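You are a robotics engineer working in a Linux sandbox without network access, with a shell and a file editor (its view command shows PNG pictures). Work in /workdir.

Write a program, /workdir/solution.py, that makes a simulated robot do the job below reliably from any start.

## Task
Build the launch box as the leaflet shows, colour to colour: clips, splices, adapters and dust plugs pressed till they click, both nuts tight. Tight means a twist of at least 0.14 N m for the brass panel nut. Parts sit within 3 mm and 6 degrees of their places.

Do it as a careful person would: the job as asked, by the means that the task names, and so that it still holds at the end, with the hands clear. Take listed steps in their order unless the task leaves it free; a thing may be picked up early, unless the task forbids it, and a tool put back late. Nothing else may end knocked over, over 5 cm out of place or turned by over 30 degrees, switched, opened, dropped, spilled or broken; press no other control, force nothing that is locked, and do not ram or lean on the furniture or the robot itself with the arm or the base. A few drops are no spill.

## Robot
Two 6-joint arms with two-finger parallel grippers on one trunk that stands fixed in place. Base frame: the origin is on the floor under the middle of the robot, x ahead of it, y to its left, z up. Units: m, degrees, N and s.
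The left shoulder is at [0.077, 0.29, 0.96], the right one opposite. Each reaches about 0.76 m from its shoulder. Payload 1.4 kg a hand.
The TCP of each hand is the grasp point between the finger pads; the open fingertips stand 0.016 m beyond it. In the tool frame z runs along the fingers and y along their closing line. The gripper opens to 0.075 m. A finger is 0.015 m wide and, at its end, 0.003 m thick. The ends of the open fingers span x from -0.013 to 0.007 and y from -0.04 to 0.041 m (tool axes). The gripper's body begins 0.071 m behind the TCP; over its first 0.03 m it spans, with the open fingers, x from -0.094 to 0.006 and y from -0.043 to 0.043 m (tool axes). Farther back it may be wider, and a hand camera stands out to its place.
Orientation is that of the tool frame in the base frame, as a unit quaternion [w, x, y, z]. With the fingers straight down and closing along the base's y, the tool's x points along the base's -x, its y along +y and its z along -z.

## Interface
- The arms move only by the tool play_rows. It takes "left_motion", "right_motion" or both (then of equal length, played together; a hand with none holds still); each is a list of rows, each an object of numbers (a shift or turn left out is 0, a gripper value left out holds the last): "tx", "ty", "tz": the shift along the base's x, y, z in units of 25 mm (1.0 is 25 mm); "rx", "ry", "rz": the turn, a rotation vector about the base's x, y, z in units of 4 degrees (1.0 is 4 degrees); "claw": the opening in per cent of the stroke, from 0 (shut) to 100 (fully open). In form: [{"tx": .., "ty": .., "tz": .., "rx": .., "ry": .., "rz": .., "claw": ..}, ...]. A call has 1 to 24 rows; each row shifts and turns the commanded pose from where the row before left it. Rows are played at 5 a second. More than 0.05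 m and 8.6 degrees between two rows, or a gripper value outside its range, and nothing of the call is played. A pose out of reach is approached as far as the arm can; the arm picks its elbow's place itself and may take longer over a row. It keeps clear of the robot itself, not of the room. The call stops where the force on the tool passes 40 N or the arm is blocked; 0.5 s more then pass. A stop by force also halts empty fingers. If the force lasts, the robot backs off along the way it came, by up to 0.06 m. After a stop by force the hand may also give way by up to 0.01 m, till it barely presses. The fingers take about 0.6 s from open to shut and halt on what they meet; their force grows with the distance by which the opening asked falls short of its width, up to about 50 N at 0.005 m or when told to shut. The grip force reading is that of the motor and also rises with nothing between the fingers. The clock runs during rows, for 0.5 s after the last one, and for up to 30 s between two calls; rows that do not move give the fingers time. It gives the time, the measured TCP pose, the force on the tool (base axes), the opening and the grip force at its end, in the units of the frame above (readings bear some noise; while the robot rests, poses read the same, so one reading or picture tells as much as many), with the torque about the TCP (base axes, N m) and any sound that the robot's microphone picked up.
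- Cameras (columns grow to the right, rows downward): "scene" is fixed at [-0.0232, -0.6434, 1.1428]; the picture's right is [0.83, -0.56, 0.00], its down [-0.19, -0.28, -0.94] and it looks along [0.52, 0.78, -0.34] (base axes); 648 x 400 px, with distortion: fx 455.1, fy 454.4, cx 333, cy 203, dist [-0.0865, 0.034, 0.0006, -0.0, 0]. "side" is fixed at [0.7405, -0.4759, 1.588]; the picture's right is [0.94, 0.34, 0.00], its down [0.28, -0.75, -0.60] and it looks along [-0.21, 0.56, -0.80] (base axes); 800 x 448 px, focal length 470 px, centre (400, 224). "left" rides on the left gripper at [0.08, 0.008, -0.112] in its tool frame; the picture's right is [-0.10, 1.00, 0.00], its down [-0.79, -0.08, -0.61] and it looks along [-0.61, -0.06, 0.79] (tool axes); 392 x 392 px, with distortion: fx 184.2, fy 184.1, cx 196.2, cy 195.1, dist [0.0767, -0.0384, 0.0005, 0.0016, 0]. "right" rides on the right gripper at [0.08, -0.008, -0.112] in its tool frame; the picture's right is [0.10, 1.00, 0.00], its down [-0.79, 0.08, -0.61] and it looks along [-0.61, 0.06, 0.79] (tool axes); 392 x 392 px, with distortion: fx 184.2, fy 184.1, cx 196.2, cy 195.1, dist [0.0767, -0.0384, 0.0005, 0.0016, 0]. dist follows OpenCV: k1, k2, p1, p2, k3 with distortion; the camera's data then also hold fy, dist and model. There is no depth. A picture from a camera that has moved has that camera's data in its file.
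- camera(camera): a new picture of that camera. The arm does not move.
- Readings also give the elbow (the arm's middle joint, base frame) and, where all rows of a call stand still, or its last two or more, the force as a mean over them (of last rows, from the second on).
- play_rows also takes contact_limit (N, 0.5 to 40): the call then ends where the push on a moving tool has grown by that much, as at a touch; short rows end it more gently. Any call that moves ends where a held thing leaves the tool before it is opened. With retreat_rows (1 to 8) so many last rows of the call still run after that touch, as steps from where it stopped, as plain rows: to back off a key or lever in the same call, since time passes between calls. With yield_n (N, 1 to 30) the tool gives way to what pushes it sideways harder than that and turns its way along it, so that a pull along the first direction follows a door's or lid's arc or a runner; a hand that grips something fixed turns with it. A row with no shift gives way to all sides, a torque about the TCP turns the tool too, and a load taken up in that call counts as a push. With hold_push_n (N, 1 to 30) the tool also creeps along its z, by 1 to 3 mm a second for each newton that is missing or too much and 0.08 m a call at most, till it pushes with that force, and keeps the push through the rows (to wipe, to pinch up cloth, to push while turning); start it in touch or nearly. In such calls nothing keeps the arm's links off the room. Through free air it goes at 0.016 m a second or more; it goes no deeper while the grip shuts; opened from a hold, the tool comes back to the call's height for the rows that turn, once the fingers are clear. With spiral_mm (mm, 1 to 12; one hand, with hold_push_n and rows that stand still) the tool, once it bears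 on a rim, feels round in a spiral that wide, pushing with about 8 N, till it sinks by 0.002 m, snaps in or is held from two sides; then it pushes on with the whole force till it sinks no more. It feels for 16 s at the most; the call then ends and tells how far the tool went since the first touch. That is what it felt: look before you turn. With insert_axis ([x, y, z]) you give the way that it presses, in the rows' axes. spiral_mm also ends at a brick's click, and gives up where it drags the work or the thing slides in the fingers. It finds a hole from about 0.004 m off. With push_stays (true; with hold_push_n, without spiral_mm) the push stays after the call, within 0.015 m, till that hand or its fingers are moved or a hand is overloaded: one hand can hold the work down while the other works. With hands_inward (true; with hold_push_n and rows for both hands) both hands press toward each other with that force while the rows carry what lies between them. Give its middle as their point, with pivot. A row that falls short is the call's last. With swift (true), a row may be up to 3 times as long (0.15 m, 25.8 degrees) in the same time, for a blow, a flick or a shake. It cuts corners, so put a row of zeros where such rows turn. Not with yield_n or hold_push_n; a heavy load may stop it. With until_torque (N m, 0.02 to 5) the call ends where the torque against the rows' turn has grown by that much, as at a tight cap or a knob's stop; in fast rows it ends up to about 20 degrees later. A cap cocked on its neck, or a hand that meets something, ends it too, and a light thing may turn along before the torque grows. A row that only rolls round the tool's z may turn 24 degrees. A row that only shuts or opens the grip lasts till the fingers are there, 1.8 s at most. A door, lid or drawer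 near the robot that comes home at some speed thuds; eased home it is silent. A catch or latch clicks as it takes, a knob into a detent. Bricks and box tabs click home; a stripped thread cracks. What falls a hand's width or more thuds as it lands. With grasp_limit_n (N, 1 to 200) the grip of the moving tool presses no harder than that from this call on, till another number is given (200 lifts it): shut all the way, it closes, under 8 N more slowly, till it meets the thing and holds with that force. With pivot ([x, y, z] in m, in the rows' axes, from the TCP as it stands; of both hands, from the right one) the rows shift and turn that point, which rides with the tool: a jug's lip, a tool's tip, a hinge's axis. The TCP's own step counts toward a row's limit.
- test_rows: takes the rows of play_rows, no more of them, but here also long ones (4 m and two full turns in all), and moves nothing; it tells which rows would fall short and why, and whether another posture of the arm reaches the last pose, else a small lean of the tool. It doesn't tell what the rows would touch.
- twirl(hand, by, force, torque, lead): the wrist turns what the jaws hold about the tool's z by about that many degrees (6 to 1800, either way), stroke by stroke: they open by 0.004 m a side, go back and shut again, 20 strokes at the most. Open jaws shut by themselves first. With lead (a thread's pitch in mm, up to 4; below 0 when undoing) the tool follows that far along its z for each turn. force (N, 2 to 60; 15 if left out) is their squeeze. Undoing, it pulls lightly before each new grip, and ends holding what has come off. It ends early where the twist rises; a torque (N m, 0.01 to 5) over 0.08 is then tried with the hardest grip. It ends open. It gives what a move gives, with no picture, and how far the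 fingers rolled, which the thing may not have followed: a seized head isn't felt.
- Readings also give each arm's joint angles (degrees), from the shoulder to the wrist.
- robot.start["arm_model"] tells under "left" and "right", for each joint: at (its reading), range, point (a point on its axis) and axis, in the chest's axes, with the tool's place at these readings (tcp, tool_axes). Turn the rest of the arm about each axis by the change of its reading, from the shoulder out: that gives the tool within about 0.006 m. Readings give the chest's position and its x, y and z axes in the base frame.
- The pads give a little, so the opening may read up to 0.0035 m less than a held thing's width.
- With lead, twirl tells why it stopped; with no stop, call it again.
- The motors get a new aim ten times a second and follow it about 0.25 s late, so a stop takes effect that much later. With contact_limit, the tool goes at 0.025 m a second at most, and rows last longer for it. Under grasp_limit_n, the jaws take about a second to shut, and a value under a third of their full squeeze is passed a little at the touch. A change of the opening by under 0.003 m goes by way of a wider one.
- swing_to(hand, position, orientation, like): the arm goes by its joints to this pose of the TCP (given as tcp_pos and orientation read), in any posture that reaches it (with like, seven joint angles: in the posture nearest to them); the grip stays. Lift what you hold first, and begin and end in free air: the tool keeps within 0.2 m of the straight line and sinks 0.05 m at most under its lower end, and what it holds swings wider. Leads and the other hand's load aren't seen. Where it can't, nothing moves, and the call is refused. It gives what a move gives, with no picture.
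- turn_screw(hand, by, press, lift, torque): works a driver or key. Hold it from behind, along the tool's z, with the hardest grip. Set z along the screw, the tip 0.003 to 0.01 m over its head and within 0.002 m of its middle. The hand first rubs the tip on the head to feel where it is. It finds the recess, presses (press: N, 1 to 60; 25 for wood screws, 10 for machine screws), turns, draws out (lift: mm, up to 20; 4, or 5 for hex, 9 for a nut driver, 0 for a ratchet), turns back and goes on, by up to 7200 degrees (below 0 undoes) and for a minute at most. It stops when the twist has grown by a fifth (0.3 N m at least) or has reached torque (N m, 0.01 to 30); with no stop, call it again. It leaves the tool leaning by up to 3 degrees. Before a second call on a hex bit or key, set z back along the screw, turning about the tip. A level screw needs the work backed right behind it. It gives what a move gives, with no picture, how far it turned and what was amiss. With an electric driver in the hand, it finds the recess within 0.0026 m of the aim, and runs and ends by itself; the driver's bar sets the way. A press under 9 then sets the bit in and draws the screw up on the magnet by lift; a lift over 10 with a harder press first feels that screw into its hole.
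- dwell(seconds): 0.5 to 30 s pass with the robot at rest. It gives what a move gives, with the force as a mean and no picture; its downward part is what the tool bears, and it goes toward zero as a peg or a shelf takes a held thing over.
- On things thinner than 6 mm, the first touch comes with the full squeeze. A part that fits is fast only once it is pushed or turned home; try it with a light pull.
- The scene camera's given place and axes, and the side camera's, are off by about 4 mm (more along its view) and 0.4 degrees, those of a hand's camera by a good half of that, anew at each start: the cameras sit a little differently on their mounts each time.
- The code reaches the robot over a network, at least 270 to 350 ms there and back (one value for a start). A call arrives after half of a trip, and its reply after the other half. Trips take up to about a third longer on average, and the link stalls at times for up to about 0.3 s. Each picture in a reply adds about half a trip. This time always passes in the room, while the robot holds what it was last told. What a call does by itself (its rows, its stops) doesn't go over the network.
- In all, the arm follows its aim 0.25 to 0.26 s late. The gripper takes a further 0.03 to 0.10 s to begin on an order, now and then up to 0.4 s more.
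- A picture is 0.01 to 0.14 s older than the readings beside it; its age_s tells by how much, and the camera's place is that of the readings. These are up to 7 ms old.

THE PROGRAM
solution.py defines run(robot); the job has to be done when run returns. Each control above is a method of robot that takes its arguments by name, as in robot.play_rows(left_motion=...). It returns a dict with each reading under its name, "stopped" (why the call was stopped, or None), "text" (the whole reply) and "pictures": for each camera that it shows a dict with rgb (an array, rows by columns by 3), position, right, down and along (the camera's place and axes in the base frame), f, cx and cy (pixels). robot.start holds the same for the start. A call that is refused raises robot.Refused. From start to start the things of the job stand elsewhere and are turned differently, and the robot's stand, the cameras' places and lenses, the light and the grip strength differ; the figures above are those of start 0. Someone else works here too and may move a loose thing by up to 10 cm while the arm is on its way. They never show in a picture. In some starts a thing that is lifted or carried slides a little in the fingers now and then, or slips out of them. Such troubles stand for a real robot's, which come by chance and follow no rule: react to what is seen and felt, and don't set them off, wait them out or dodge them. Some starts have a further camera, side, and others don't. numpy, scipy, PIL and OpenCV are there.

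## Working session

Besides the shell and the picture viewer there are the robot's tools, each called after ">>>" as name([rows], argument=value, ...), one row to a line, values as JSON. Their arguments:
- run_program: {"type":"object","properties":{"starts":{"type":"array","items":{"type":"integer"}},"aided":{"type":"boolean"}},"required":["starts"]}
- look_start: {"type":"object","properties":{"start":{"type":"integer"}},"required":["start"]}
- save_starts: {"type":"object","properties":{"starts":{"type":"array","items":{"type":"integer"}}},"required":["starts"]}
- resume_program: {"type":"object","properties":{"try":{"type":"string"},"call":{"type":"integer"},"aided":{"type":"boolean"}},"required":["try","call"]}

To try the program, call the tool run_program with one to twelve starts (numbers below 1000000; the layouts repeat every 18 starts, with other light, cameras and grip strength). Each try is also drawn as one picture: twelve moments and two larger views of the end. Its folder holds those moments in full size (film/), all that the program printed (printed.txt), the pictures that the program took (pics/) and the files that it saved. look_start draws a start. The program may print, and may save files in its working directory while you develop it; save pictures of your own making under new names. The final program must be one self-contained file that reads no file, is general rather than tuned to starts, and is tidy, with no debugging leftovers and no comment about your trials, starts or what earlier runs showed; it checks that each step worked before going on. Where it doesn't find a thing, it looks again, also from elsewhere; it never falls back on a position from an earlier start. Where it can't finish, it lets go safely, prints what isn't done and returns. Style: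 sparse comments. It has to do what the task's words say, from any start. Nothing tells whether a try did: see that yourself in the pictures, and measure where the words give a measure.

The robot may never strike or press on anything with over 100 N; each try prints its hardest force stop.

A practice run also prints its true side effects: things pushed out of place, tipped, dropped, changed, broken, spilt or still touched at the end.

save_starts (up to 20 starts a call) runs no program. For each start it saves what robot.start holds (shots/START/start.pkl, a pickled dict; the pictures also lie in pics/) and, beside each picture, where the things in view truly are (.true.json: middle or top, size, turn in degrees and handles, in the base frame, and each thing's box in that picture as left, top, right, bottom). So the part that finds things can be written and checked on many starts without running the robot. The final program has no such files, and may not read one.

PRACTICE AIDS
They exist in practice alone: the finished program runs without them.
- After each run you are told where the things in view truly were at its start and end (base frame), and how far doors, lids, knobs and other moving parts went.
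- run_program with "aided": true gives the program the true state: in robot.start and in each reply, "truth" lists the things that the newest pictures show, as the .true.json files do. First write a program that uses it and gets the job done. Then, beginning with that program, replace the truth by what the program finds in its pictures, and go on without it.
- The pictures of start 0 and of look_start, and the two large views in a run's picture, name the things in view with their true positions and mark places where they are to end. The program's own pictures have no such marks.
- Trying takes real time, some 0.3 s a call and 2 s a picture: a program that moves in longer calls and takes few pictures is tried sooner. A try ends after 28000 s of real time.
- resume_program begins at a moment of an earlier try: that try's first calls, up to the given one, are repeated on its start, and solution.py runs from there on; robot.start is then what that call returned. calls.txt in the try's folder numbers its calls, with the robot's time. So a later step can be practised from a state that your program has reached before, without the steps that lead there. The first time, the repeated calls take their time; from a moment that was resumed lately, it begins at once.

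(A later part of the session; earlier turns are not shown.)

```bash
cd /workdir; for s in 308 310 314 316 319; do echo == $s; grep -E "Trying again|Giving up|Not done|ENOUGH|Traceback|DROP|  !.*(force|thud|crack|pop)" runs/038_start$s/trace.txt | cut -c1-175; done; cat tmp/drop.py
```

```text
== 308
DROP at panel/None(541,315,77.1 y3 t7) d 144
Trying again: the panel has slipped out.
Trying again: the panel is not where it was.
DROP at panel/None(467,323,90.7 y-14 t1) d 105
Trying again: the panel has slipped out.
Trying again: the fingers have missed the panel.
DROP at panel/None(452,382,90.5 y-109 t1) d 47
Trying again: the panel has slipped out.
== 310
DROP at panel/None(538,355,81.1 y168 t5) d 135
Trying again: the panel has slipped out.
Trying again: the fingers have missed the panel.
DROP at panel/None(529,343,85.5 y137 t2) d 120
Trying again: the panel has slipped out.
DROP at panel/None(473,298,90.4 y112 t1) d 48
Trying again: the panel has slipped out.
== 314
DROP at panel/None(491,360,91.7 y-155 t1) d 145
Trying again: the panel has slipped out.
Trying again: the fingers have missed the panel.
Trying again: the fingers have missed the panel.
DROP at panel/None(466,319,88.4 y-17 t1) d 103
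Trying again: the panel has slipped out.
DROP at panel/None(492,282,87.8 y-96 t1) d 68
Trying again: the panel has slipped out.
== 316
Trying again: the panel is not where it was.
DROP at panel/None(555,408,62.0 y36 t14) d 130
Trying again: the panel has slipped out.
DROP at panel/None(511,469,74.1 y71 t17) d 100
Trying again: the panel has slipped out.
Trying again: the fingers have missed the panel.
Trying again: the fingers have missed the panel.
DROP at panel/None(467,432,87.2 y103 t1) d 51
Trying again: the panel has slipped out.
== 319
DROP at panel/None(529,453,91.8 y111 t0) d 134
Trying again: the panel has slipped out.
DROP at panel/None(500,476,90.1 y102 t2) d 104
Trying again: the panel has slipped out.
DROP at panel/None(427,447,88.3 y98 t1) d 41
Trying again: the panel has slipped out.
DROPS = []
traced('retrieve_panel')
_fit = Job.fit
def dropping_fit(job, step):
    if step.kind == 'panel' and len(DROPS) < 3:
        arm = job.left; thing = arm.load; rng = np.random.default_rng(int(abs(arm.q[0]) * 1e6))
        seat = seating(job.bench, arm, step, thing.local, arm.width, SCRAPING)[1]
        stops = route(job.bench, arm, shifted(job.bench.case.T @ seat, UP * .028) @ inv(thing.local), arm.width)
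        P = np.array([(arm.tool_at(q, 0) @ thing.local)[:3, 3] for q in stops]); want = [.15, .11, .06][len(DROPS)] + rng.uniform(-.02, .02)
        fine = np.linspace(0, len(stops) - 1, 200); Q = np.array([np.interp(fine, range(len(stops)), c) for c in np.array(stops).T]).T
        d = np.array([norm((arm.tool_at(q, 0) @ thing.local - job.bench.case.T)[:2, 3]) for q in Q]); k = int(np.argmax(d < want))
        sag = (arm.lag - arm.stiction)[:, 0]
        arm.sweep([q + sag for q in stops[:int(fine[k]) + 1] + [Q[k]]], None, .03)
        DROPS.append(1); print('DROP at', brief(thing), 'd %.0f' % (d[k] * 1e3))
        arm.grip(.05); arm.grip(0)
        raise Trouble('the panel has slipped out')
    return _fit(job, step)
Job.fit = dropping_fit
def PLAN(job):
    job.persist(job.survey); job.persist(job.prepare); job.persist(job.do, PANEL_STEP); print('PANEL DONE')
MAXT[:] = [12, 1200]
```

```bash
cd /workdir; sed -n '/DROP at/,$p' runs/038_start313/trace.txt | cut -c1-190 | head -150; ls runs/038_start313 | head -50
```

```text
DROP at panel/None(533,391,88.1 y-24 t3) d 152
Trying again: the panel has slipped out.
  245 #151 do panel
  245 #151  bring_case 
  245 #151   retrieve_panel 
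  245 #151    locate panel/None(533,391,54.5 y-24 t0)
            weak panel 0.21 pic 59
  247 #153    shift panel/None(536,400,-1.1 y-29 t31)
  247 #153     clear place/None(485,480,0.0 y-89 t0) panel/None(536,400,-1.1 y-29 t31)
  247 #153     take left panel/None(536,400,-1.1 y-29 t31) G(c2.6 p10 o75)
            weak panel 0.66 pic 60
            weak panel 0.61 pic 61
Trying again: the panel is not where it was.
  264 #161 do panel
  264 #161  bring_case 
  264 #161   retrieve_panel 
  264 #161    locate panel/None(536,400,-0.0 y-29 t31)
  265 #163    shift panel/None(536,401,-0.9 y-29 t32)
  265 #163     clear place/None(527,487,0.0 y13 t0) panel/None(536,401,-0.9 y-29 t32)
  265 #163     take left panel/None(536,401,-0.9 y-29 t32) G(c5.0 p20 o29)
Trying again: the fingers have missed the panel.
  290 #182 do panel
            weak panel 0.53 pic 66
            weak panel 0.00 pic 67
            weak case 0.34 pic 69
            weak panel 0.62 pic 69
            weak case 0.00 pic 70
            weak panel 0.24 pic 70
            weak case 0.09 pic 71
            weak panel 0.00 pic 71
            weak case 0.64 pic 72
            weak panel 0.00 pic 72
            weak case 0.00 pic 73
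            weak panel 0.00 pic 73
            weak case 0.00 pic 74
            weak panel 0.14 pic 74
            weak case 0.00 pic 76
            weak panel 0.00 pic 76
            weak case 0.00 pic 77
            weak panel 0.49 pic 77
            weak case 0.00 pic 78
            weak panel 0.00 pic 78
            weak case 0.00 pic 79
            weak panel 0.00 pic 79
            weak case 0.00 pic 80
            weak panel 0.00 pic 80
            weak case 0.00 pic 81
            weak panel 0.00 pic 81
            weak case 0.04 pic 82
            weak panel 0.00 pic 82
            weak case 0.04 pic 83
            weak panel 0.00 pic 83
            weak case 0.04 pic 84
            weak panel 0.00 pic 84
            weak panel 0.00 pic 85
            weak case 0.00 pic 86
            weak panel 0.00 pic 86
            weak case 0.00 pic 87
            weak panel 0.00 pic 87
            weak case 0.09 pic 88
            weak panel 0.00 pic 88
            weak case 0.00 pic 89
            weak panel 0.00 pic 89
            weak panel 0.00 pic 90
  394 #238  bring_case 
  394 #238   retrieve_panel 
  394 #238    locate panel/None(534,397,-0.8 y-29 t32)
  402 #241    shift panel/None(534,397,-1.2 y-29 t32)
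  402 #241     clear place/None(541,464,0.0 y-2 t0) panel/None(534,397,-1.2 y-29 t32)
  402 #241     take left panel/None(534,397,-1.2 y-29 t32) G(c6.3 p43 o29)
Trying again: the fingers have missed the panel.
  420 #253 do panel
  420 #253  bring_case 
  420 #253   retrieve_panel 
  420 #253    locate panel/None(533,396,-0.4 y-29 t32)
  423 #255    shift panel/None(533,396,-0.9 y-29 t33)
  423 #255     clear place/None(497,496,0.0 y92 t0) panel/None(533,396,-0.9 y-29 t33)
  423 #255     take left panel/None(533,396,-0.9 y-29 t33) G(c7.4 pnan o29)
Trying again: the fingers have missed the panel.
  449 #276 do panel
  449 #276  bring_case 
  449 #276   retrieve_panel 
  449 #276    locate panel/None(534,395,-0.4 y-29 t33)
  452 #278    shift panel/None(534,395,-0.6 y-29 t32)
  452 #278     clear place/None(497,480,0.0 y-77 t0) panel/None(534,395,-0.6 y-29 t32)
  452 #278     take left panel/None(534,395,-0.6 y-29 t32) G(c2.6 p20 o75)
            weak panel 0.60 pic 100
Trying again: the panel is not where it was.
  463 #283 do panel
            weak case 0.59 pic 101
            weak panel 0.60 pic 101
            weak case 0.00 pic 103
            weak panel 0.51 pic 103
            weak case 0.00 pic 105
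            weak panel 0.00 pic 105
            weak panel 0.00 pic 107
            weak panel 0.34 pic 108
            weak case 0.00 pic 110
            weak panel 0.00 pic 110
            weak case 0.00 pic 111
            weak panel 0.00 pic 111
            weak case 0.00 pic 112
            weak panel 0.00 pic 112
            weak case 0.00 pic 113
            weak panel 0.00 pic 113
            weak case 0.04 pic 114
            weak panel 0.00 pic 114
            weak case 0.05 pic 115
            weak panel 0.00 pic 115
            weak panel 0.00 pic 116
            weak case 0.33 pic 117
            weak panel 0.08 pic 117
            weak panel 0.00 pic 118
            weak case 0.59 pic 119
            weak panel 0.00 pic 119
            weak case 0.00 pic 120
            weak panel 0.00 pic 120
            weak case 0.29 pic 121
            weak panel 0.09 pic 121
            weak case 0.00 pic 122
            weak panel 0.00 pic 122
  544 #328  bring_case 
  544 #328   retrieve_panel 
  544 #328    locate panel/None(533,391,-2.0 y-29 t32)
  558 #334    shift panel/None(532,395,-1.1 y-28 t32)
  558 #334     clear place/None(525,509,0.0 y-58 t0) panel/None(532,395,-1.1 y-28 t32)
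  558 #334     take left panel/None(532,395,-1.1 y-28 t32) G(c9.6 p20 o75)
            weak panel 0.63 pic 124
            weak panel 0.57 pic 125
Trying again: the panel is not where it was.
  576 #343 do panel
  576 #343  bring_case 
  576 #343   retrieve_panel 
  576 #343    locate panel/None(532,395,-0.1 y-29 t32)
            weak panel 0.66 pic 126
  578 #345    shift panel/None(533,395,0.3 y-29 t32)
  578 #345     clear place/None(533,491,0.0 y18 t0) panel/None(533,395,0.3 y-29 t32)
  578 #345     take left panel/None(533,395,0.3 y-29 t32) G(c12.7 p36 o29)
Trying again: the fingers have missed the panel.
  596 #356 do panel
  596 #356  bring_case 
  596 #356   retrieve_panel 
  596 #356    locate panel/None(532,394,-0.6 y-29 t32)
  599 #358    shift panel/None(531,393,-0.9 y-28 t33)
  599 #358     clear place/None(515,484,0.0 y102 t0) panel/None(531,393,-0.9 y-28 t33)
  599 #358     take left panel/None(531,393,-0.9 y-28 t33) G(c12.2 p10 o29)
Trying again: the fingers have missed the panel.
  618 #372 do panel
  618 #372  bring_case 
  618 #372   retrieve_panel 
calls.txt
film
film.png
log.pkl
pics
printed.txt
solution.py
st_127.pkl
st_151.pkl
st_161.pkl
st_182.pkl
st_253.pkl
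st_276.pkl
st_283.pkl
st_343.pkl
st_356.pkl
st_372.pkl
st_382.pkl
st_400.pkl
tr_150.pkl
tr_158.pkl
tr_179.pkl
tr_250.pkl
tr_272.pkl
tr_280.pkl
tr_340.pkl
tr_353.pkl
tr_369.pkl
tr_379.pkl
tr_397.pkl
tr_412.pkl
trace.txt
trouble_150.png
trouble_158.png
trouble_179.png
trouble_250.png
trouble_272.png
trouble_280.png
trouble_340.png
trouble_353.png
trouble_369.png
trouble_379.png
trouble_397.png
trouble_412.png
```

```bash
cd /workdir; for f in a_geom b_vision c_arm d_world e_plan g_job; do diff tmp/src_037/$f.py src/$f.py; done
```

```text
12a13
> UNSTEADY = np.repeat([5 * MM, rad(3)], 3)
136c137
<         self.edges = None
---
>         self.edges, self.panel_astray = None, False
189,191c190,192
<     def guesses(self, view, frame):
<         """Poses of the frame that put its coloured marks on blobs."""
<         marks, z = self.marks(frame), TABLE if frame.local is None else frame.T[2, 3]
---
>     def guesses(self, view, frame, z):
>         """Level poses of the frame at that height that put its coloured marks on blobs."""
>         marks = self.marks(frame)
210c211
<         if frame is self.case and not self.shut and self.panel.local is not None and self.panel.lift > 0.02:
---
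>         if frame is self.case and not self.shut and self.panel.local is not None and self.panel.hull[:, 2].max() > TABLE + 0.045:
217c218,219
<             for T, turn in itertools.product(self.guesses(view, frame), rad([0, -7, 7])):
---
>             z = TABLE if frame.local is None else frame.T[2, 3]
>             for T, turn in itertools.product(self.guesses(view, frame, z), rad([0, -7, 7])):
231a234,247
>     def trace_aslant(self, view, least, search):
>         """Like trace, for a panel that may have come to rest on something."""
>         best = self.spot(view, self.panel, UNSTEADY, least, False)
>         ports = np.r_[np.mean(list(PORTS.values()), 0), PLATE] * MM
>         guesses = [T for z in (0.005, 0.03, 0.055, 0.075) for T in self.guesses(view, self.panel, TABLE + z)[:2]] if search else []
>         for lean, T in itertools.product(rad([[0, 0, 0], [24, 0, 0], [-24, 0, 0], [0, 18, 0], [0, -18, 0]]), guesses):
>             if best[1] < 0.8:
>                 M = inv(view.T) @ T @ turned(np.eye(4), lean, ports)
>                 best = max(best, fit_edges(view, PANEL, M, (14, 11, 9, 6, 4, 2.5, 2), 6 * UNSTEADY, 130), key=lambda f: f[1])
>         if best[1] < 0.62:
>             return None
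>         self.panel.put(view.T @ best[0])
>         return self.panel.T
> 
233a250,251
>         if frame is self.panel and self.panel_astray:
>             return self.trace_aslant(view, least, search)
45a46,50
> def raised_by(frame, T):
>     """How far above the table the highest corner of a frame's underside is at T."""
>     return apply(T, outline(frame))[:, 2].max() - TABLE
> 
> 
69,70c74,76
<         if bench.case.local is not None and not bench.case.held:
<             floor[bench.case.spacing(Y) < 0.035] = TABLE + (0.1 if bench.shut else 0.08)
---
>         for frame in bench.frames:
>             if not frame.held:
>                 floor = np.maximum(floor, (frame.spacing(Y) < 0.035) * (frame.hull[:, 2].max() + 0.023))
178c184
<     elif tilt > rad(20):
---
>     elif tilt > rad(20) and small:
329c335
<     if abs(lean) < rad(20):
---
>     if abs(lean) < rad(20) or thing.kind not in SHAPE:
9d8
< UNSTEADY = np.repeat([5 * MM, rad(3)], 3)
352c351
<         if thing.kind not in SHAPE and apply(self.locate(thing), outline(thing))[:, 2].max() > TABLE + 8 * MM:
---
>         if thing.kind not in SHAPE and raised_by(thing, self.locate(thing)) > 8 * MM:
398a398,408
>     def retrieve_panel(self):
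>         """Gets a panel that has slipped or stuck back on the table."""
>         bench = self.bench
>         for _ in range(6):
>             T = self.locate(bench.panel)
>             if raised_by(bench.panel, T) < 8 * MM:
>                 bench.panel.local, bench.panel_astray = flat(*T[:2, 3], yaw_of(T)), False
>                 return
>             self.shift(bench.panel)
>         raise Trouble('the panel does not lie flat')
> 
400a411,412
>         if bench.panel_astray:
>             self.retrieve_panel()
623,624c635,636
<         if score > 0.58 and apply(T, outline(bench.panel))[:, 2].max() > TABLE + (LEDGE + 4) * MM:
<             bench.panel.on, bench.panel.local = None, flat(*T[:2, 3], yaw_of(T), T[2, 3])
---
>         if score > 0.58 and raised_by(bench.panel, T) > (LEDGE + 4) * MM:
>             bench.panel.on, bench.panel.local, bench.panel_astray = None, T, True
650c662,664
<                     thing.local, thing.on = flat(*thing.T[:2, 3], yaw_of(thing.T)), None
---
>                     fallen = thing is self.bench.panel
>                     thing.local, thing.on = flat(*thing.T[:2, 3], yaw_of(thing.T), TABLE + fallen * RIM * MM), None
>                     self.bench.panel_astray |= fallen
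```

View /workdir/runs/038_start313/film.png

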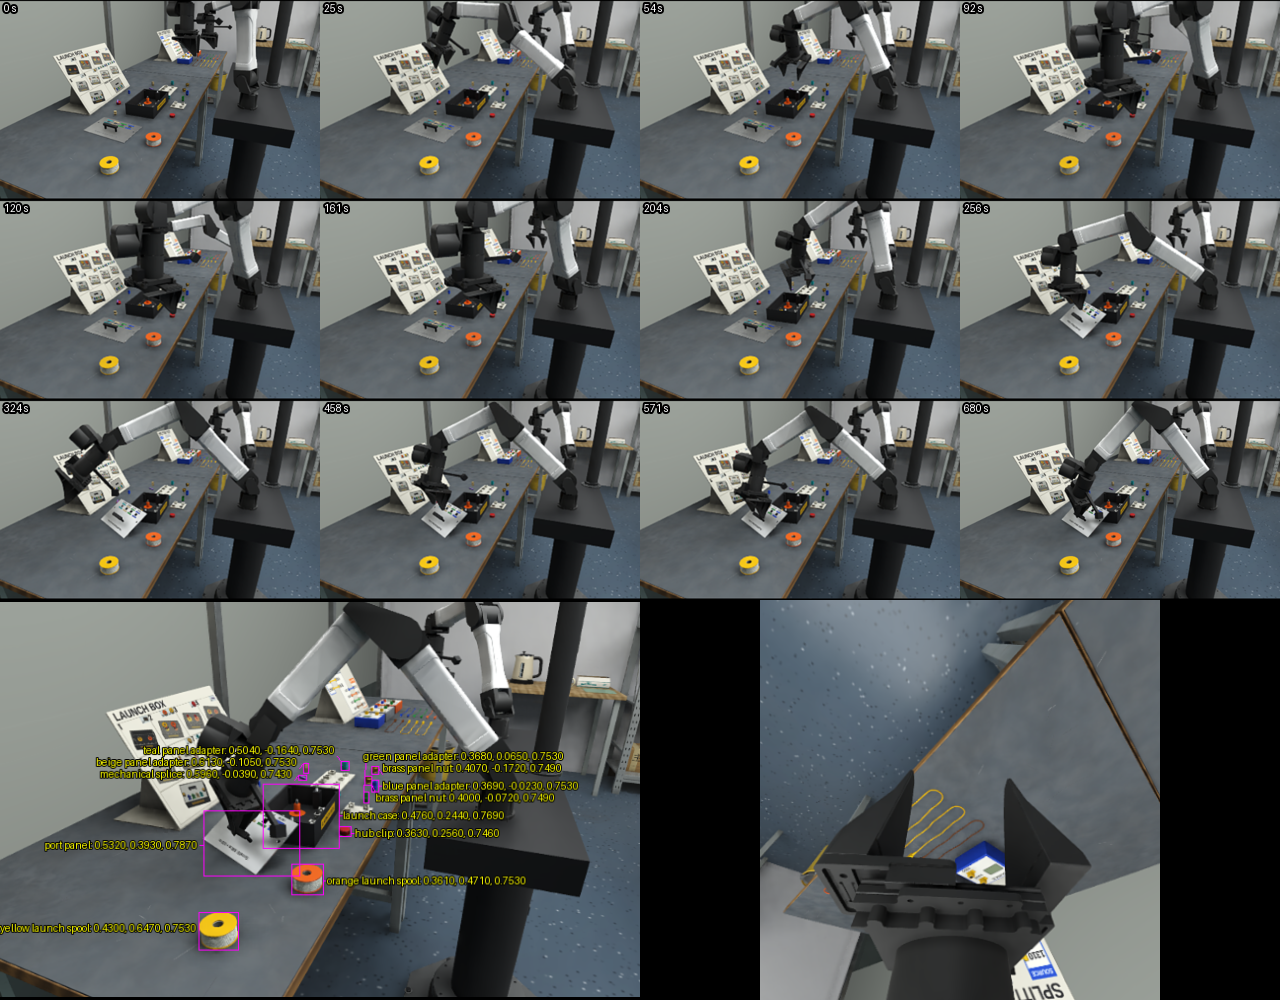

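```bash
cd /workdir; cat src/e_plan.py
```

```text
# ---------------------------------------------------------------- where to look from and how to get there

def viewpoints(bench, arm, target, distances, unlike=None):
    """Poses from which the hand camera sees the target clear of the hand, the best first."""
    ahead, options = bearing(target - arm.base), []
    for turn, pitch, gaze, distance in itertools.product(rad([0, -45, 45, -90, 90]), rad(range(-20, 51, 10)),
                                                         rad([2, 16]), distances):
        R = downward(ahead + turn, pitch)
        sight = R @ [-np.sin(gaze), 0, np.cos(gaze)]
        T = pose(R, target - distance * sight - R @ arm.camera[:3, 3])
        q = inverse(arm.side, T)
        angle = np.pi if unlike is None else norm(aligning(sight, unit(target - unlike.T[:3, 3])))
        if slack(q) > 6 and q[2] > rad(34) and T[2, 3] > TABLE + 0.06 and angle > rad(12):
            cost = distance / 0.05 + (np.arccos(-sight[2]) / rad(22)) ** 2 + abs(q - arm.q).max() / rad(100)
            options.append((cost + max(0.0, 28 - np.degrees(angle)) / 2, T))
    for _, T in sorted(options, key=lambda o: o[0]):
        X = apply(T, hand_points(STROKE))
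        if (slack(arm.solve(T)) > 2 and all(clearance(X, t, 0.03) > 0.025 for t in bench.things)
                and bench.in_plain_sight(apply(T, arm.camera[:3, 3]), target, 0.012)):
            yield T


def calibration_poses(arm, target, count, rng):
    """Poses with widely different wrist angles that all show the target."""
    out = []
    for _ in range(20000):
        R = rot(rad(rng.normal(0, 16, 3)) * [1, 1, 0]) @ downward(rng.uniform(-np.pi, np.pi))
        sight = R @ arm.camera[:3, :3] @ unit(np.array([rng.uniform(-0.5, 0.5), rng.uniform(-0.65, -0.25), 1]))
        T = pose(R, target - rng.uniform(0.2, 0.3) * sight - R @ arm.camera[:3, 3])
        q = inverse(arm.side, T)
        if slack(q) > 10 and q[2] > rad(42) and R[2, 2] < -0.75 and 0.86 < T[2, 3] < 0.97 and 0.3 < T[0, 3] < 0.62:
            out.append((q[5], T))
            if len(out) == 5 * count:
                break
    return [T for _, T in sorted(out, key=lambda o: o[0] * np.sign(0.01 - arm.q[5]))[2::5]]


def outline(thing):
    """Points all over a thing's underside, in its own frame."""
    if thing.kind in SHAPE:
        return thing.form.hull
    x, y = (np.linspace(-s / 2, s / 2, int(s / 0.02) + 2) for s in thing.form.size[:2])
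    return np.array(list(itertools.product(x, y, [0.0])))


def raised_by(frame, T):
    """How far above the table the highest corner of a frame's underside is at T."""
    return apply(T, outline(frame))[:, 2].max() - TABLE


def route(bench, arm, goal, opening):
    """Joint vectors that lead to the goal over everything on the table."""
    end = arm.solve(goal)
    if slack(end) < 0:
        raise Trouble('a pose is out of reach')
    X = hand_points(opening)[::3]
    if arm.load:
        X = np.r_[X, apply(arm.load.local, outline(arm.load))]

    def line(a, b):
        return list(np.linspace(a, b, int(abs((b - a) / rad([5, 6, 8, 8, 10, 20])).max()) + 2))

    def farthest(path):
        return max(apply(arm.tool_at(q, 0), X)[:, 0].max() for q in path)

    path = line(arm.q, end)
    if farthest(path) > max(0.67, farthest([arm.q, end]) + 0.01):
        via = np.r_[(arm.q[0] + end[0]) / 2, rad([40, 90, 50]), (arm.q[4:] + end[4:]) / 2]
        path = min(path, line(arm.q, via) + line(via, end)[1:], key=farthest)
    lifts = []
    for q in path:
        Y = apply(arm.tool_at(q, 0), X)
        floor = np.full(len(Y), TABLE + (0.11 if bench.case.local is None else 0.05))
        for frame in bench.frames:
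            if not frame.held:
                floor = np.maximum(floor, (frame.spacing(Y) < 0.035) * (frame.hull[:, 2].max() + 0.023))
        lifts.append(max(0.0, (floor + (0.012 if arm.weight else 0) - Y[:, 2]).max()))
    stops = []
    for i, q in enumerate(path):
        lift = max(lifts[max(i - 1, 0):i + 2])
        high = inverse(arm.side, shifted(forward(arm.side, q), UP * lift))
        stops.append(high if slack(high) > 1 else q + FREE[1] * lift / tool_jacobian(arm.side, q)[2, 1])
    return stops + [end]


# ---------------------------------------------------------------- the leaflet's steps

Step = namedtuple('Step', 'name kind hue frame seat')
# How far above its seat a part first meets it, and how far off it may be then (mm).
ENTRY = dict(spool=26.2, clip=7.8, splice=3, panel=8, nut=5.5, adapter=11, plug=7.6)
PLAY = dict(spool=0.9, clip=1.0, splice=1.5, panel=1.0, nut=1.6, adapter=0.7, plug=0.7)
STROKE_START, STROKE_ANGLE, THREAD = rad(-97), rad(205), rad(1530)


def leaflet():
    def at(xy, z):
        return pose(p=np.array([*xy, z]) * MM)

    return ([Step(f'{k} spool', 'spool', CLASS[k], 'case', at(xy, 4)) for k, xy in HUBS.items()]
            + [Step(f'clip on the {k} spool', 'clip', RED, 'case', at(xy, 30.5)) for k, xy in HUBS.items()]
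            + [Step(f'splice {i + 1}', 'splice', PURPLE, 'case', at(xy, 16.5)) for i, xy in enumerate(CRADLES)]
            + [Step('panel', 'panel', None, 'case', at((0, 0), LEDGE))]
            + [Step(f'nut {i + 1}', 'nut', WARM, 'case', at(xy, 52.5)) for i, xy in enumerate(STUDS)]
            + [Step(f'{k} adapter', 'adapter', CLASS[k], 'panel', at(xy, -9)) for k, xy in PORTS.items()]
            + [Step(f'{k} dust plug', 'plug', CLASS[k], 'panel', at(xy, 9)) for k, xy in PORTS.items()])


STEPS = leaflet()
PANEL_STEP = next(s for s in STEPS if s.kind == 'panel')


# ---------------------------------------------------------------- grasps and places

# Where the fingertips go (mm), the axis along which they close (None: any), width, length and a cost.
Hold = namedtuple('Hold', 'point axis width length cost')
HOLDS = dict(
    spool=[Hold((0, 0, 16), None, 56, 0, 0)],
    clip=[Hold((0, 0, 4), None, 23.7, 0, 0)],
    nut=[Hold((0, 0, 8), None, 21.2, 0, 0)],
    splice=[Hold((x, 0, 2), 1, 6.1, 25, abs(x) / 3) for x in (0, -9, 9)] + [Hold((0, 0, 1.5), 0, 37.8, 6, 4.5)],
    adapter=[Hold((0, 0, 16), 1, 11.2, 13, 0), Hold((0, 0, 17), 0, 13.1, 11, 1)],
    plug=[Hold((0, 0, 13), 1, 5.7, 11, 0), Hold((0, 0, 13), 0, 11.3, 6, 1.5)],
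    panel=[Hold((0, 14, 12), 1, 13.3, 0, 0), Hold((0, 14, 16), 0, 65, 0, 2)],
    case=[Hold((0, y, 32), 1, 3, 0, 0) for y in (-66.5, 66.5)] + [Hold((x, 14, 32), 0, 3, 0, 1) for x in (-101.5, 101.5)])
SCRAPING = 30
LYING_HOLD = dict(spool=13, clip=6, nut=12, splice=3, adapter=21, plug=16)
Grasp = namedtuple('Grasp', 'cost tool grip opening width blocker square', defaults=[None, False])
Move = namedtuple('Move', 'cost arm grasp goal')


def hand_at(point, yaw, pitch, roll=0.0):
    """The tool's pose that has the pads over a point and their lowest corner level with it."""
    R = downward(yaw, pitch) @ rot_z(roll)
    T = pose(R, point - R @ [np.interp(pitch, rad([-25, 0, 20, 55]), [-5, -1, 2, 11]) * MM, 0, TIP])
    return shifted(T, UP * (point[2] - apply(T, [[-5 * MM, 0, TIP], [6 * MM, 0, TIP]])[:, 2].min()))


def body_height(tool):
    return (BODY @ tool[2, :3]).min() + tool[2, 3] - TABLE


def lowness(tool):
    """A cost for the nearness of the hand's body and camera to the table."""
    height = body_height(tool)
    return 4 * max(0.0, 1 - height / 0.012) ** 2 if height > MM else np.inf


def crowding(things, tool, *openings):
    """A cost for the hand's nearness to things, and the loose part that is in its way."""
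    fingers, body = apply(tool, np.vstack([fingers_at(w) for w in openings])), apply(tool, BODY)
    cost, blocker = 0.0 if fingers[:, 2].min() > TABLE + 0.5 * MM else np.inf, None
    for thing in things:
        over = np.maximum(thing.spacing(body), body[:, 2] - thing.hull[:, 2].max()).min()
        room = min(clearance(fingers, thing, 8 * MM), over - 2 * MM)
        cost += 6 * (1 - max(room, 0) / (8 * MM)) ** 2
        if room < 0.5 * MM and thing.kind == 'tray':
            cost += SCRAPING
        elif room < 0.5 * MM:
            if thing.on or thing.kind not in SHAPE:
                return np.inf, None
            cost, blocker = cost + 20, thing
    return cost, blocker


def attitudes(thing, distance, square):
    """The pitches and rolls of the hand to try, each with how far short of the hold it may stop."""
    small = thing.kind in SHAPE
    if square and small:
        return [(0.0, 0.0, 0.8 * MM * (thing.kind == 'splice'))]
    if distance < 0.66:
        pitches = [0, 10, 20, 28, 36, 43, 48, 53] + [-20, -30, -38] * int(tilt_of(thing.T) > rad(20))
        return [(p, 0.0, 0.0) for p in rad(pitches)] + [(p, 0.0, 5 * MM) for p in rad([43, 53]) if small]
    shorts = np.array([0, 2, 4, 6] if small else [0, 3, 6, 9]) * MM
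    return itertools.product(rad([40, 45, 49, 52, *range(54, 63)]), rad([0, -18, 18] if small else [0]), shorts)


def reaches(arm, thing, hold, square):
    """The ways to put the fingers on a hold, each as a cost, the tool's pose, the grip and the span to be opened."""
    T, small, tilt = thing.T, thing.kind in SHAPE, tilt_of(thing.T)
    perched, top = thing.kind == 'splice' and not thing.grounded, thing.hull[:, 2].max()
    point, skews = apply(T, np.array(hold.point) * MM), rad([0, -15, 15, -30, 30] if small and not square else [0])
    if tilt > rad(150) and thing.kind == 'adapter':
        point = apply(T, UP * 9 * MM)
    elif tilt > rad(20) and small:
        point = apply(T, np.array([hold.point[0], 0, LYING_HOLD[thing.kind]]) * MM)
        point[2] = max(point[2] - 4 * MM, TABLE + thing.lift + 1.5 * MM)
    point, out = point - UP * 2.5 * MM * perched, (point - arm.base) * [1, 1, 0]
    if hold.axis is not None:
        axes = [T[:3, hold.axis]]
    elif np.sin(tilt) > 0.3:
        axes = [unit(np.cross(UP, T[:3, 2]))]
    else:
        axes, skews = [rot_z(bearing(out) + a)[:, 1] for a in rad(range(0, 180, 15))], [0]
    for axis, side, skew in itertools.product(axes, (-1, 1), skews):
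        yaw = bearing(axis) - side * np.pi / 2 + skew
        if norm(out) > 0.66 and abs(wrap(yaw - bearing(out))) > rad(50) or norm(out) > 0.76:
            continue
        for pitch, roll, short in attitudes(thing, norm(out), square):
            tool = hand_at(point - short * rot_z(yaw)[:, 0], yaw, pitch, roll)
            rise = np.clip(2 * MM - body_height(tool), 0, max(0.0, top - point[2] - 4 * MM))
            tool, turn = shifted(tool, UP * rise), aligning(side * axis, tool[:3, 1])
            flaws = norm(turn) / rad(15), pitch / rad(35), roll / rad(10), rise / (2 * MM), short / MM / (2.7 if small else 5)
            cost = hold.cost + 15 * (perched and hold.axis == 1) + np.sum(np.square(flaws)) + arm.strain(tool) + lowness(tool)
            if cost < np.inf and norm(turn) < rad(42):
                cost += 7 * sum(apart(tool, F, 8 * MM, 25) < 1 for F in thing.failed)
                yield cost, tool, inv(tool) @ turned(T, turn, point), (hold.width + hold.length * np.sin(norm(turn))) * MM


def grasps(bench, arm, thing, count, square=False):
    """The cheapest ways to pick a thing up. Square ones close on its faces, a part's with an upright hand."""
    small, found = thing.kind in SHAPE, []
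    options = [(*way, hold.width * MM) for hold in HOLDS[thing.kind][:1 if square and small else None]
               for way in reaches(arm, thing, hold, square)]
    others = [t for t in bench.things if t is not thing and (t.kind != 'tray' or thing.lift < 3 * MM)]
    for cost, tool, grip, span, width in sorted(options, key=lambda o: o[0])[:400]:
        if len(found) == count and cost > found[-1].cost - 1:
            break
        cost += 8 * (small and not bench.in_plain_sight(apply(tool, arm.camera[:3, 3]), thing.centre, 8 * MM))
        # Fingers that shut farther than meant must not catch a neighbour.
        narrower = np.arange(3 * MM, width - 3 * MM, 0.012) if small and thing.grounded else []
        for opening, extra in ((min(span + 0.016, STROKE), 0), (min(span + 0.009, STROKE), 2)):
            near, blocker = crowding(others, tool, opening, width + 3 * MM, *narrower)
            if near < (SCRAPING if square else np.inf) and clearance(apply(tool, hand_points(opening)), thing, MM) > 0.5 * MM:
                found.append(Grasp(cost + near + extra, tool, grip, opening, width, blocker, square))
            if near < 2:
                break
        found = sorted(found, key=lambda g: g.cost)[:count]
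    return found


def raking(bench, arm, part):
    """The pose in which the shut hand, rolled on its side, lays its fingertips on a far part."""
    out, others = unit((part.centre - arm.base) * [1, 1, 0]), [t for t in bench.things if t is not part]
    top, options = np.r_[part.centre[:2], part.hull[:, 2].max()], []
    for pitch, roll, beyond in itertools.product(rad(range(48, 67, 2)), rad([-90, 90]), np.arange(-6, 13, 3) * MM):
        R = downward(bearing(out), pitch) @ rot_z(roll)
        tool = pose(R, top + beyond * out + (2 * MM - 0.4 * max(beyond, 0)) * UP - R @ [0, 0, TIP])
        cost = arm.strain(tool) + lowness(shifted(tool, -UP * 4 * MM)) + crowding(others, tool, 0.0)[0] - beyond / (2 * MM)
        options.append((cost, tool))
    cost, tool = min(options, key=lambda o: o[0])
    if cost == np.inf:
        raise Trouble(f'the {part.kind} lies out of reach')
    return tool


def pinched(part, tool, grip):
    """A part's pose once the fingers have turned and drawn it into line."""
    T, closing = part.T, tool[:3, 1]
    turn = aligning(T[:3, :3] @ grip[1, :3], closing)
    if not part.form.lathed or norm(turn) > rad(10):
        T = turned(T, turn, apply(tool, [0, 0, TIP]))
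    return shifted(T, closing * (closing @ (tool @ grip - T)[:3, 3]))


def seating(bench, arm, step, grip, width, cramped=np.inf):
    """The cost of the best way round for a part in its seat, and that pose in the seat's frame."""
    F, thing = getattr(bench, step.frame).T, FORM[step.kind]
    turns = [0] if step.kind == 'panel' else range(0, 360, 10 if thing.lathed else 180)
    fitted = [t for t in bench.frames + bench.on_show() if not t.held and t.kind != step.kind or t.on is bench.panel]
    options = []
    for seat in (step.seat @ pose(rot_z(rad(a))) for a in turns):
        tool = F @ seat @ inv(grip)
        cost = arm.strain(tool) + arm.strain(shifted(tool, UP * (ENTRY[step.kind] * MM + 0.03)))
        if cost < np.inf:
            roll = inverse(arm.side, inv(arm.trunk()) @ tool)[5] - arm.rig.x[5]
            if step.kind == 'nut':
                cost = ((roll - STROKE_START) / rad(5)) ** 2
            else:
                cost += 2 * np.exp(-(roll / rad(35)) ** 2) + norm((apply(tool, arm.camera[:3, 3]) - F[:3, 3])[:2]) / 0.06
            options.append((cost, seat, tool))
    best = np.inf, None
    for cost, seat, tool in sorted(options, key=lambda o: o[0]):
        if cost < best[0]:
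            best = min(best, (cost + min(crowding(fitted, tool, width + 8 * MM)[0], cramped), seat), key=lambda o: o[0])
    return best


def direct(bench, arm, thing, step):
    """The best grasp with which the thing can go straight into its seat, or None."""
    if thing.kind in SHAPE and (tilt_of(thing.T) > rad(6) or thing.lift > 3 * MM or not thing.grounded):
        return None
    options = grasps(bench, arm, thing, 1 if thing.kind in SHAPE else 20, square=True)
    least_bend = rad(35) if thing.kind in SHAPE and thing.origin is None else 0
    options = [g._replace(cost=g.cost + seating(bench, arm, step, g.grip, g.width)[0]) for g in options
               if -g.tool[2, 2] > np.cos(rad(40)) and arm.solve(g.tool)[2] > least_bend]
    return min((g for g in options if g.cost < np.inf), key=lambda g: g.cost, default=None)


def places(bench, thing, rng, aside):
    """Random places for a thing, as x, y and yaw, with their costs; those of a part are for its middle."""
    base, small, count = shoulder('left'), thing.kind in SHAPE, 4000
    radius, ahead, yaw = rng.uniform([0.33, rad(-65), -np.pi], [0.62, rad(45), np.pi], (count, 3)).T
    if thing is bench.case:
        radius, ahead = rng.uniform([0.37, rad(-35)], [0.44, rad(35)], (count, 2)).T
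        yaw = ahead + rng.choice([-0.5, 0.5], count) * np.pi + rng.normal(0, rad(15), count)
    xy = base[:2] + radius[:, None] * np.c_[np.cos(ahead), np.sin(ahead)]

    def laid_out(X):
        Z = (xy @ [1, 1j])[:, None] + np.exp(1j * yaw)[:, None] * (X[:, :2] @ [1, 1j])
        return np.dstack([Z.real, Z.imag, np.full(Z.shape, TABLE)])

    X, girth = (laid_out(np.zeros((1, 3))), thing.girth) if small else (laid_out(outline(thing)), 0.0)
    cost = np.where(bench.from_edge(X).min(1) < girth + (0.035 if small else 0.012), np.inf, 0.0)
    for other in bench.things + bench.reserved:
        if other is not thing and not other.on:
            room = other.spacing(X).min(1) - girth
            movable = not small and not thing.held and (other.kind in SHAPE or other is bench.panel)
            cost += np.where(room > 0.015, 0, (12 if other is bench.panel else 3) if movable else np.inf)
            cost += np.clip(1 - room / (0.055 if other is bench.case else 0.04), 0, 1) ** 2 * (5 if small else 1.5)
    if thing is bench.case:
        seats = np.array([s.seat[:3, 3] for s in STEPS])
        reach = norm((laid_out(seats) - base)[..., :2], axis=2)
        cost += np.exp((reach.max(1) - 0.445) / 0.008) + np.exp((0.345 - reach.min(1)) / 0.008)
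        cost += np.clip(0.22 - xy[:, 1], 0, None) / 0.04
    elif small:
        cost += np.where(radius < 0.45, ((radius - 0.39) / 0.06) ** 2, 8 + 30 * (radius - 0.45))
        cost += 3 * (aside & (xy[:, 1] < 0.35))
    else:
        cost += ((radius - 0.48) / 0.1) ** 2
    order = np.argsort(cost)[:min(np.isfinite(cost).sum(), 1200)]
    return np.c_[xy, yaw][order], cost[order]


def levelled(tool):
    """The tool turned so that its closing line is level."""
    return turned(tool, aligning(tool[:3, 1], unit(tool[:3, 1] * [1, 1, 0])), tool[:3, 3])


def tiltings(thing, tool, grip):
    """Turns about the closing line that are worth making before a thing is set down, each with a cost."""
    T, axis = tool @ grip, tool[:3, 1]
    lean = np.arctan2(np.cross(UP, T[:3, 2]) @ axis, T[2, 2])
    if abs(T[:3, 2] @ axis) > 0.5:
        return [(0.0, 30)]
    if abs(lean) < rad(20) or thing.kind not in SHAPE:
        return [(-lean, 0)]
    across = abs(np.cross(axis, T[:3, 2]) @ T[:3, :3])[:2]
    tipping = min(np.arctan2(across @ thing.form.half[0, :2], thing.form.middle[2]), rad(40))
    out = [(np.sign(lean) * share * tipping - lean, 5 * share ** 2) for share in (0, 0.3, 0.6)]
    return out + [(-np.sign(lean) * rad(75), 14 + across @ thing.form.size[:2] / 0.004) if abs(lean) > rad(135) else (0.0, 15)]


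def prospect(bench, worker, thing, goal):
    """A cost for what remains to be done with a thing once it stands at the goal."""
    kept = thing.local, thing.on, thing.grounded
    thing.local, thing.on, thing.grounded = goal, None, True
    if thing.kind in SHAPE:
        thing.local = flat(goal[0, 3], goal[1, 3], yaw_of(goal))
        cost = min([8.0] + [0.5 * g.cost for g in grasps(bench, worker, thing, 1, square=True)])
    else:
        grasp = bench.panel.local is not None and not bench.shut and direct(bench, worker, bench.panel, PANEL_STEP)
        cost = min(0.3 * grasp.cost if grasp else np.inf, 5 if thing is bench.case else 14)
    thing.local, thing.on, thing.grounded = kept
    return cost


def transfer(bench, worker, holds, thing, rng, aside=False):
    """The best Move for a thing, by a random search over holds (an arm and a grasp) and places."""
    spots, costs = places(bench, thing, rng, aside)
    ways = sorted(((g.cost + extra, arm, g, rot(level[:3, 1] * turn) @ (level @ g.grip)[:3, :3], extra < 10)
                   for arm, g in holds for level in [levelled(g.tool)] for turn, extra in tiltings(thing, level, g.grip)),
                  key=lambda w: w[0])
    others = [t for t in bench.things if t is not thing and (thing.kind in SHAPE or t.kind not in SHAPE)]
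    best, looks = Move(np.inf, None, None, None), 0
    for u, v in rng.random((4000 if ways and len(spots) else 0, 2)):
        cost, arm, grasp, R, upright = ways[int(len(ways) * u ** 1.5)]
        i = int(len(spots) * v ** 2.5)
        cost += costs[i] * (1 if upright else 0.2)
        if cost >= best.cost or looks > 40:
            continue
        R = rot_z(spots[i, 2] - bearing(R[:, 0] if upright else R[:, 2])) @ R
        goal = pose(R, np.r_[spots[i, :2] - (R @ thing.form.middle)[:2], TABLE - (thing.form.hull @ R[2]).min()])
        drop = max(0.0, TABLE + 1.1 * MM - apply(goal @ inv(grasp.grip), hand_points(grasp.width + 0.012))[:, 2].min())
        goal = shifted(goal, UP * drop)
        tool = goal @ inv(grasp.grip)
        cost += arm.strain(tool) + lowness(tool) + drop / MM
        if not upright:
            home = arm.base - goal[:3, 3]
            cost += (wrap(spots[i, 2] - bearing(home)) / rad(30)) ** 2 + ((norm(home[:2]) - 0.46) / 0.06) ** 2
        if cost < best.cost:
            cost += arm.strain(shifted(tool, UP * 0.04)) + crowding(others, tool, grasp.width + 0.012)[0]
        if cost < best.cost and upright:
            cost, looks = cost + prospect(bench, worker, thing, goal), looks + 1
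        if cost < best.cost:
            best = Move(cost, arm, grasp, goal)
    if best.arm is None:
        raise Trouble(f'no way to move the {thing.kind}')
    return best


def next_offset(tried, play):
    """The offset most likely to find a hole that was missed at those tried (mm)."""
    grid = np.mgrid[-3:3.1:0.25, -3:3.1:0.25].reshape(2, -1).T
    belief = (1 + norm(grid, axis=1) ** 2 / 2) ** -2.5
    for miss in tried:
        belief *= 1 - 0.9 * np.exp(-(norm(grid - miss, axis=1) / play) ** 4)
    return grid[np.argmax(np.exp(-(norm(grid[:, None] - grid, axis=2) / play) ** 2) @ belief)]
```

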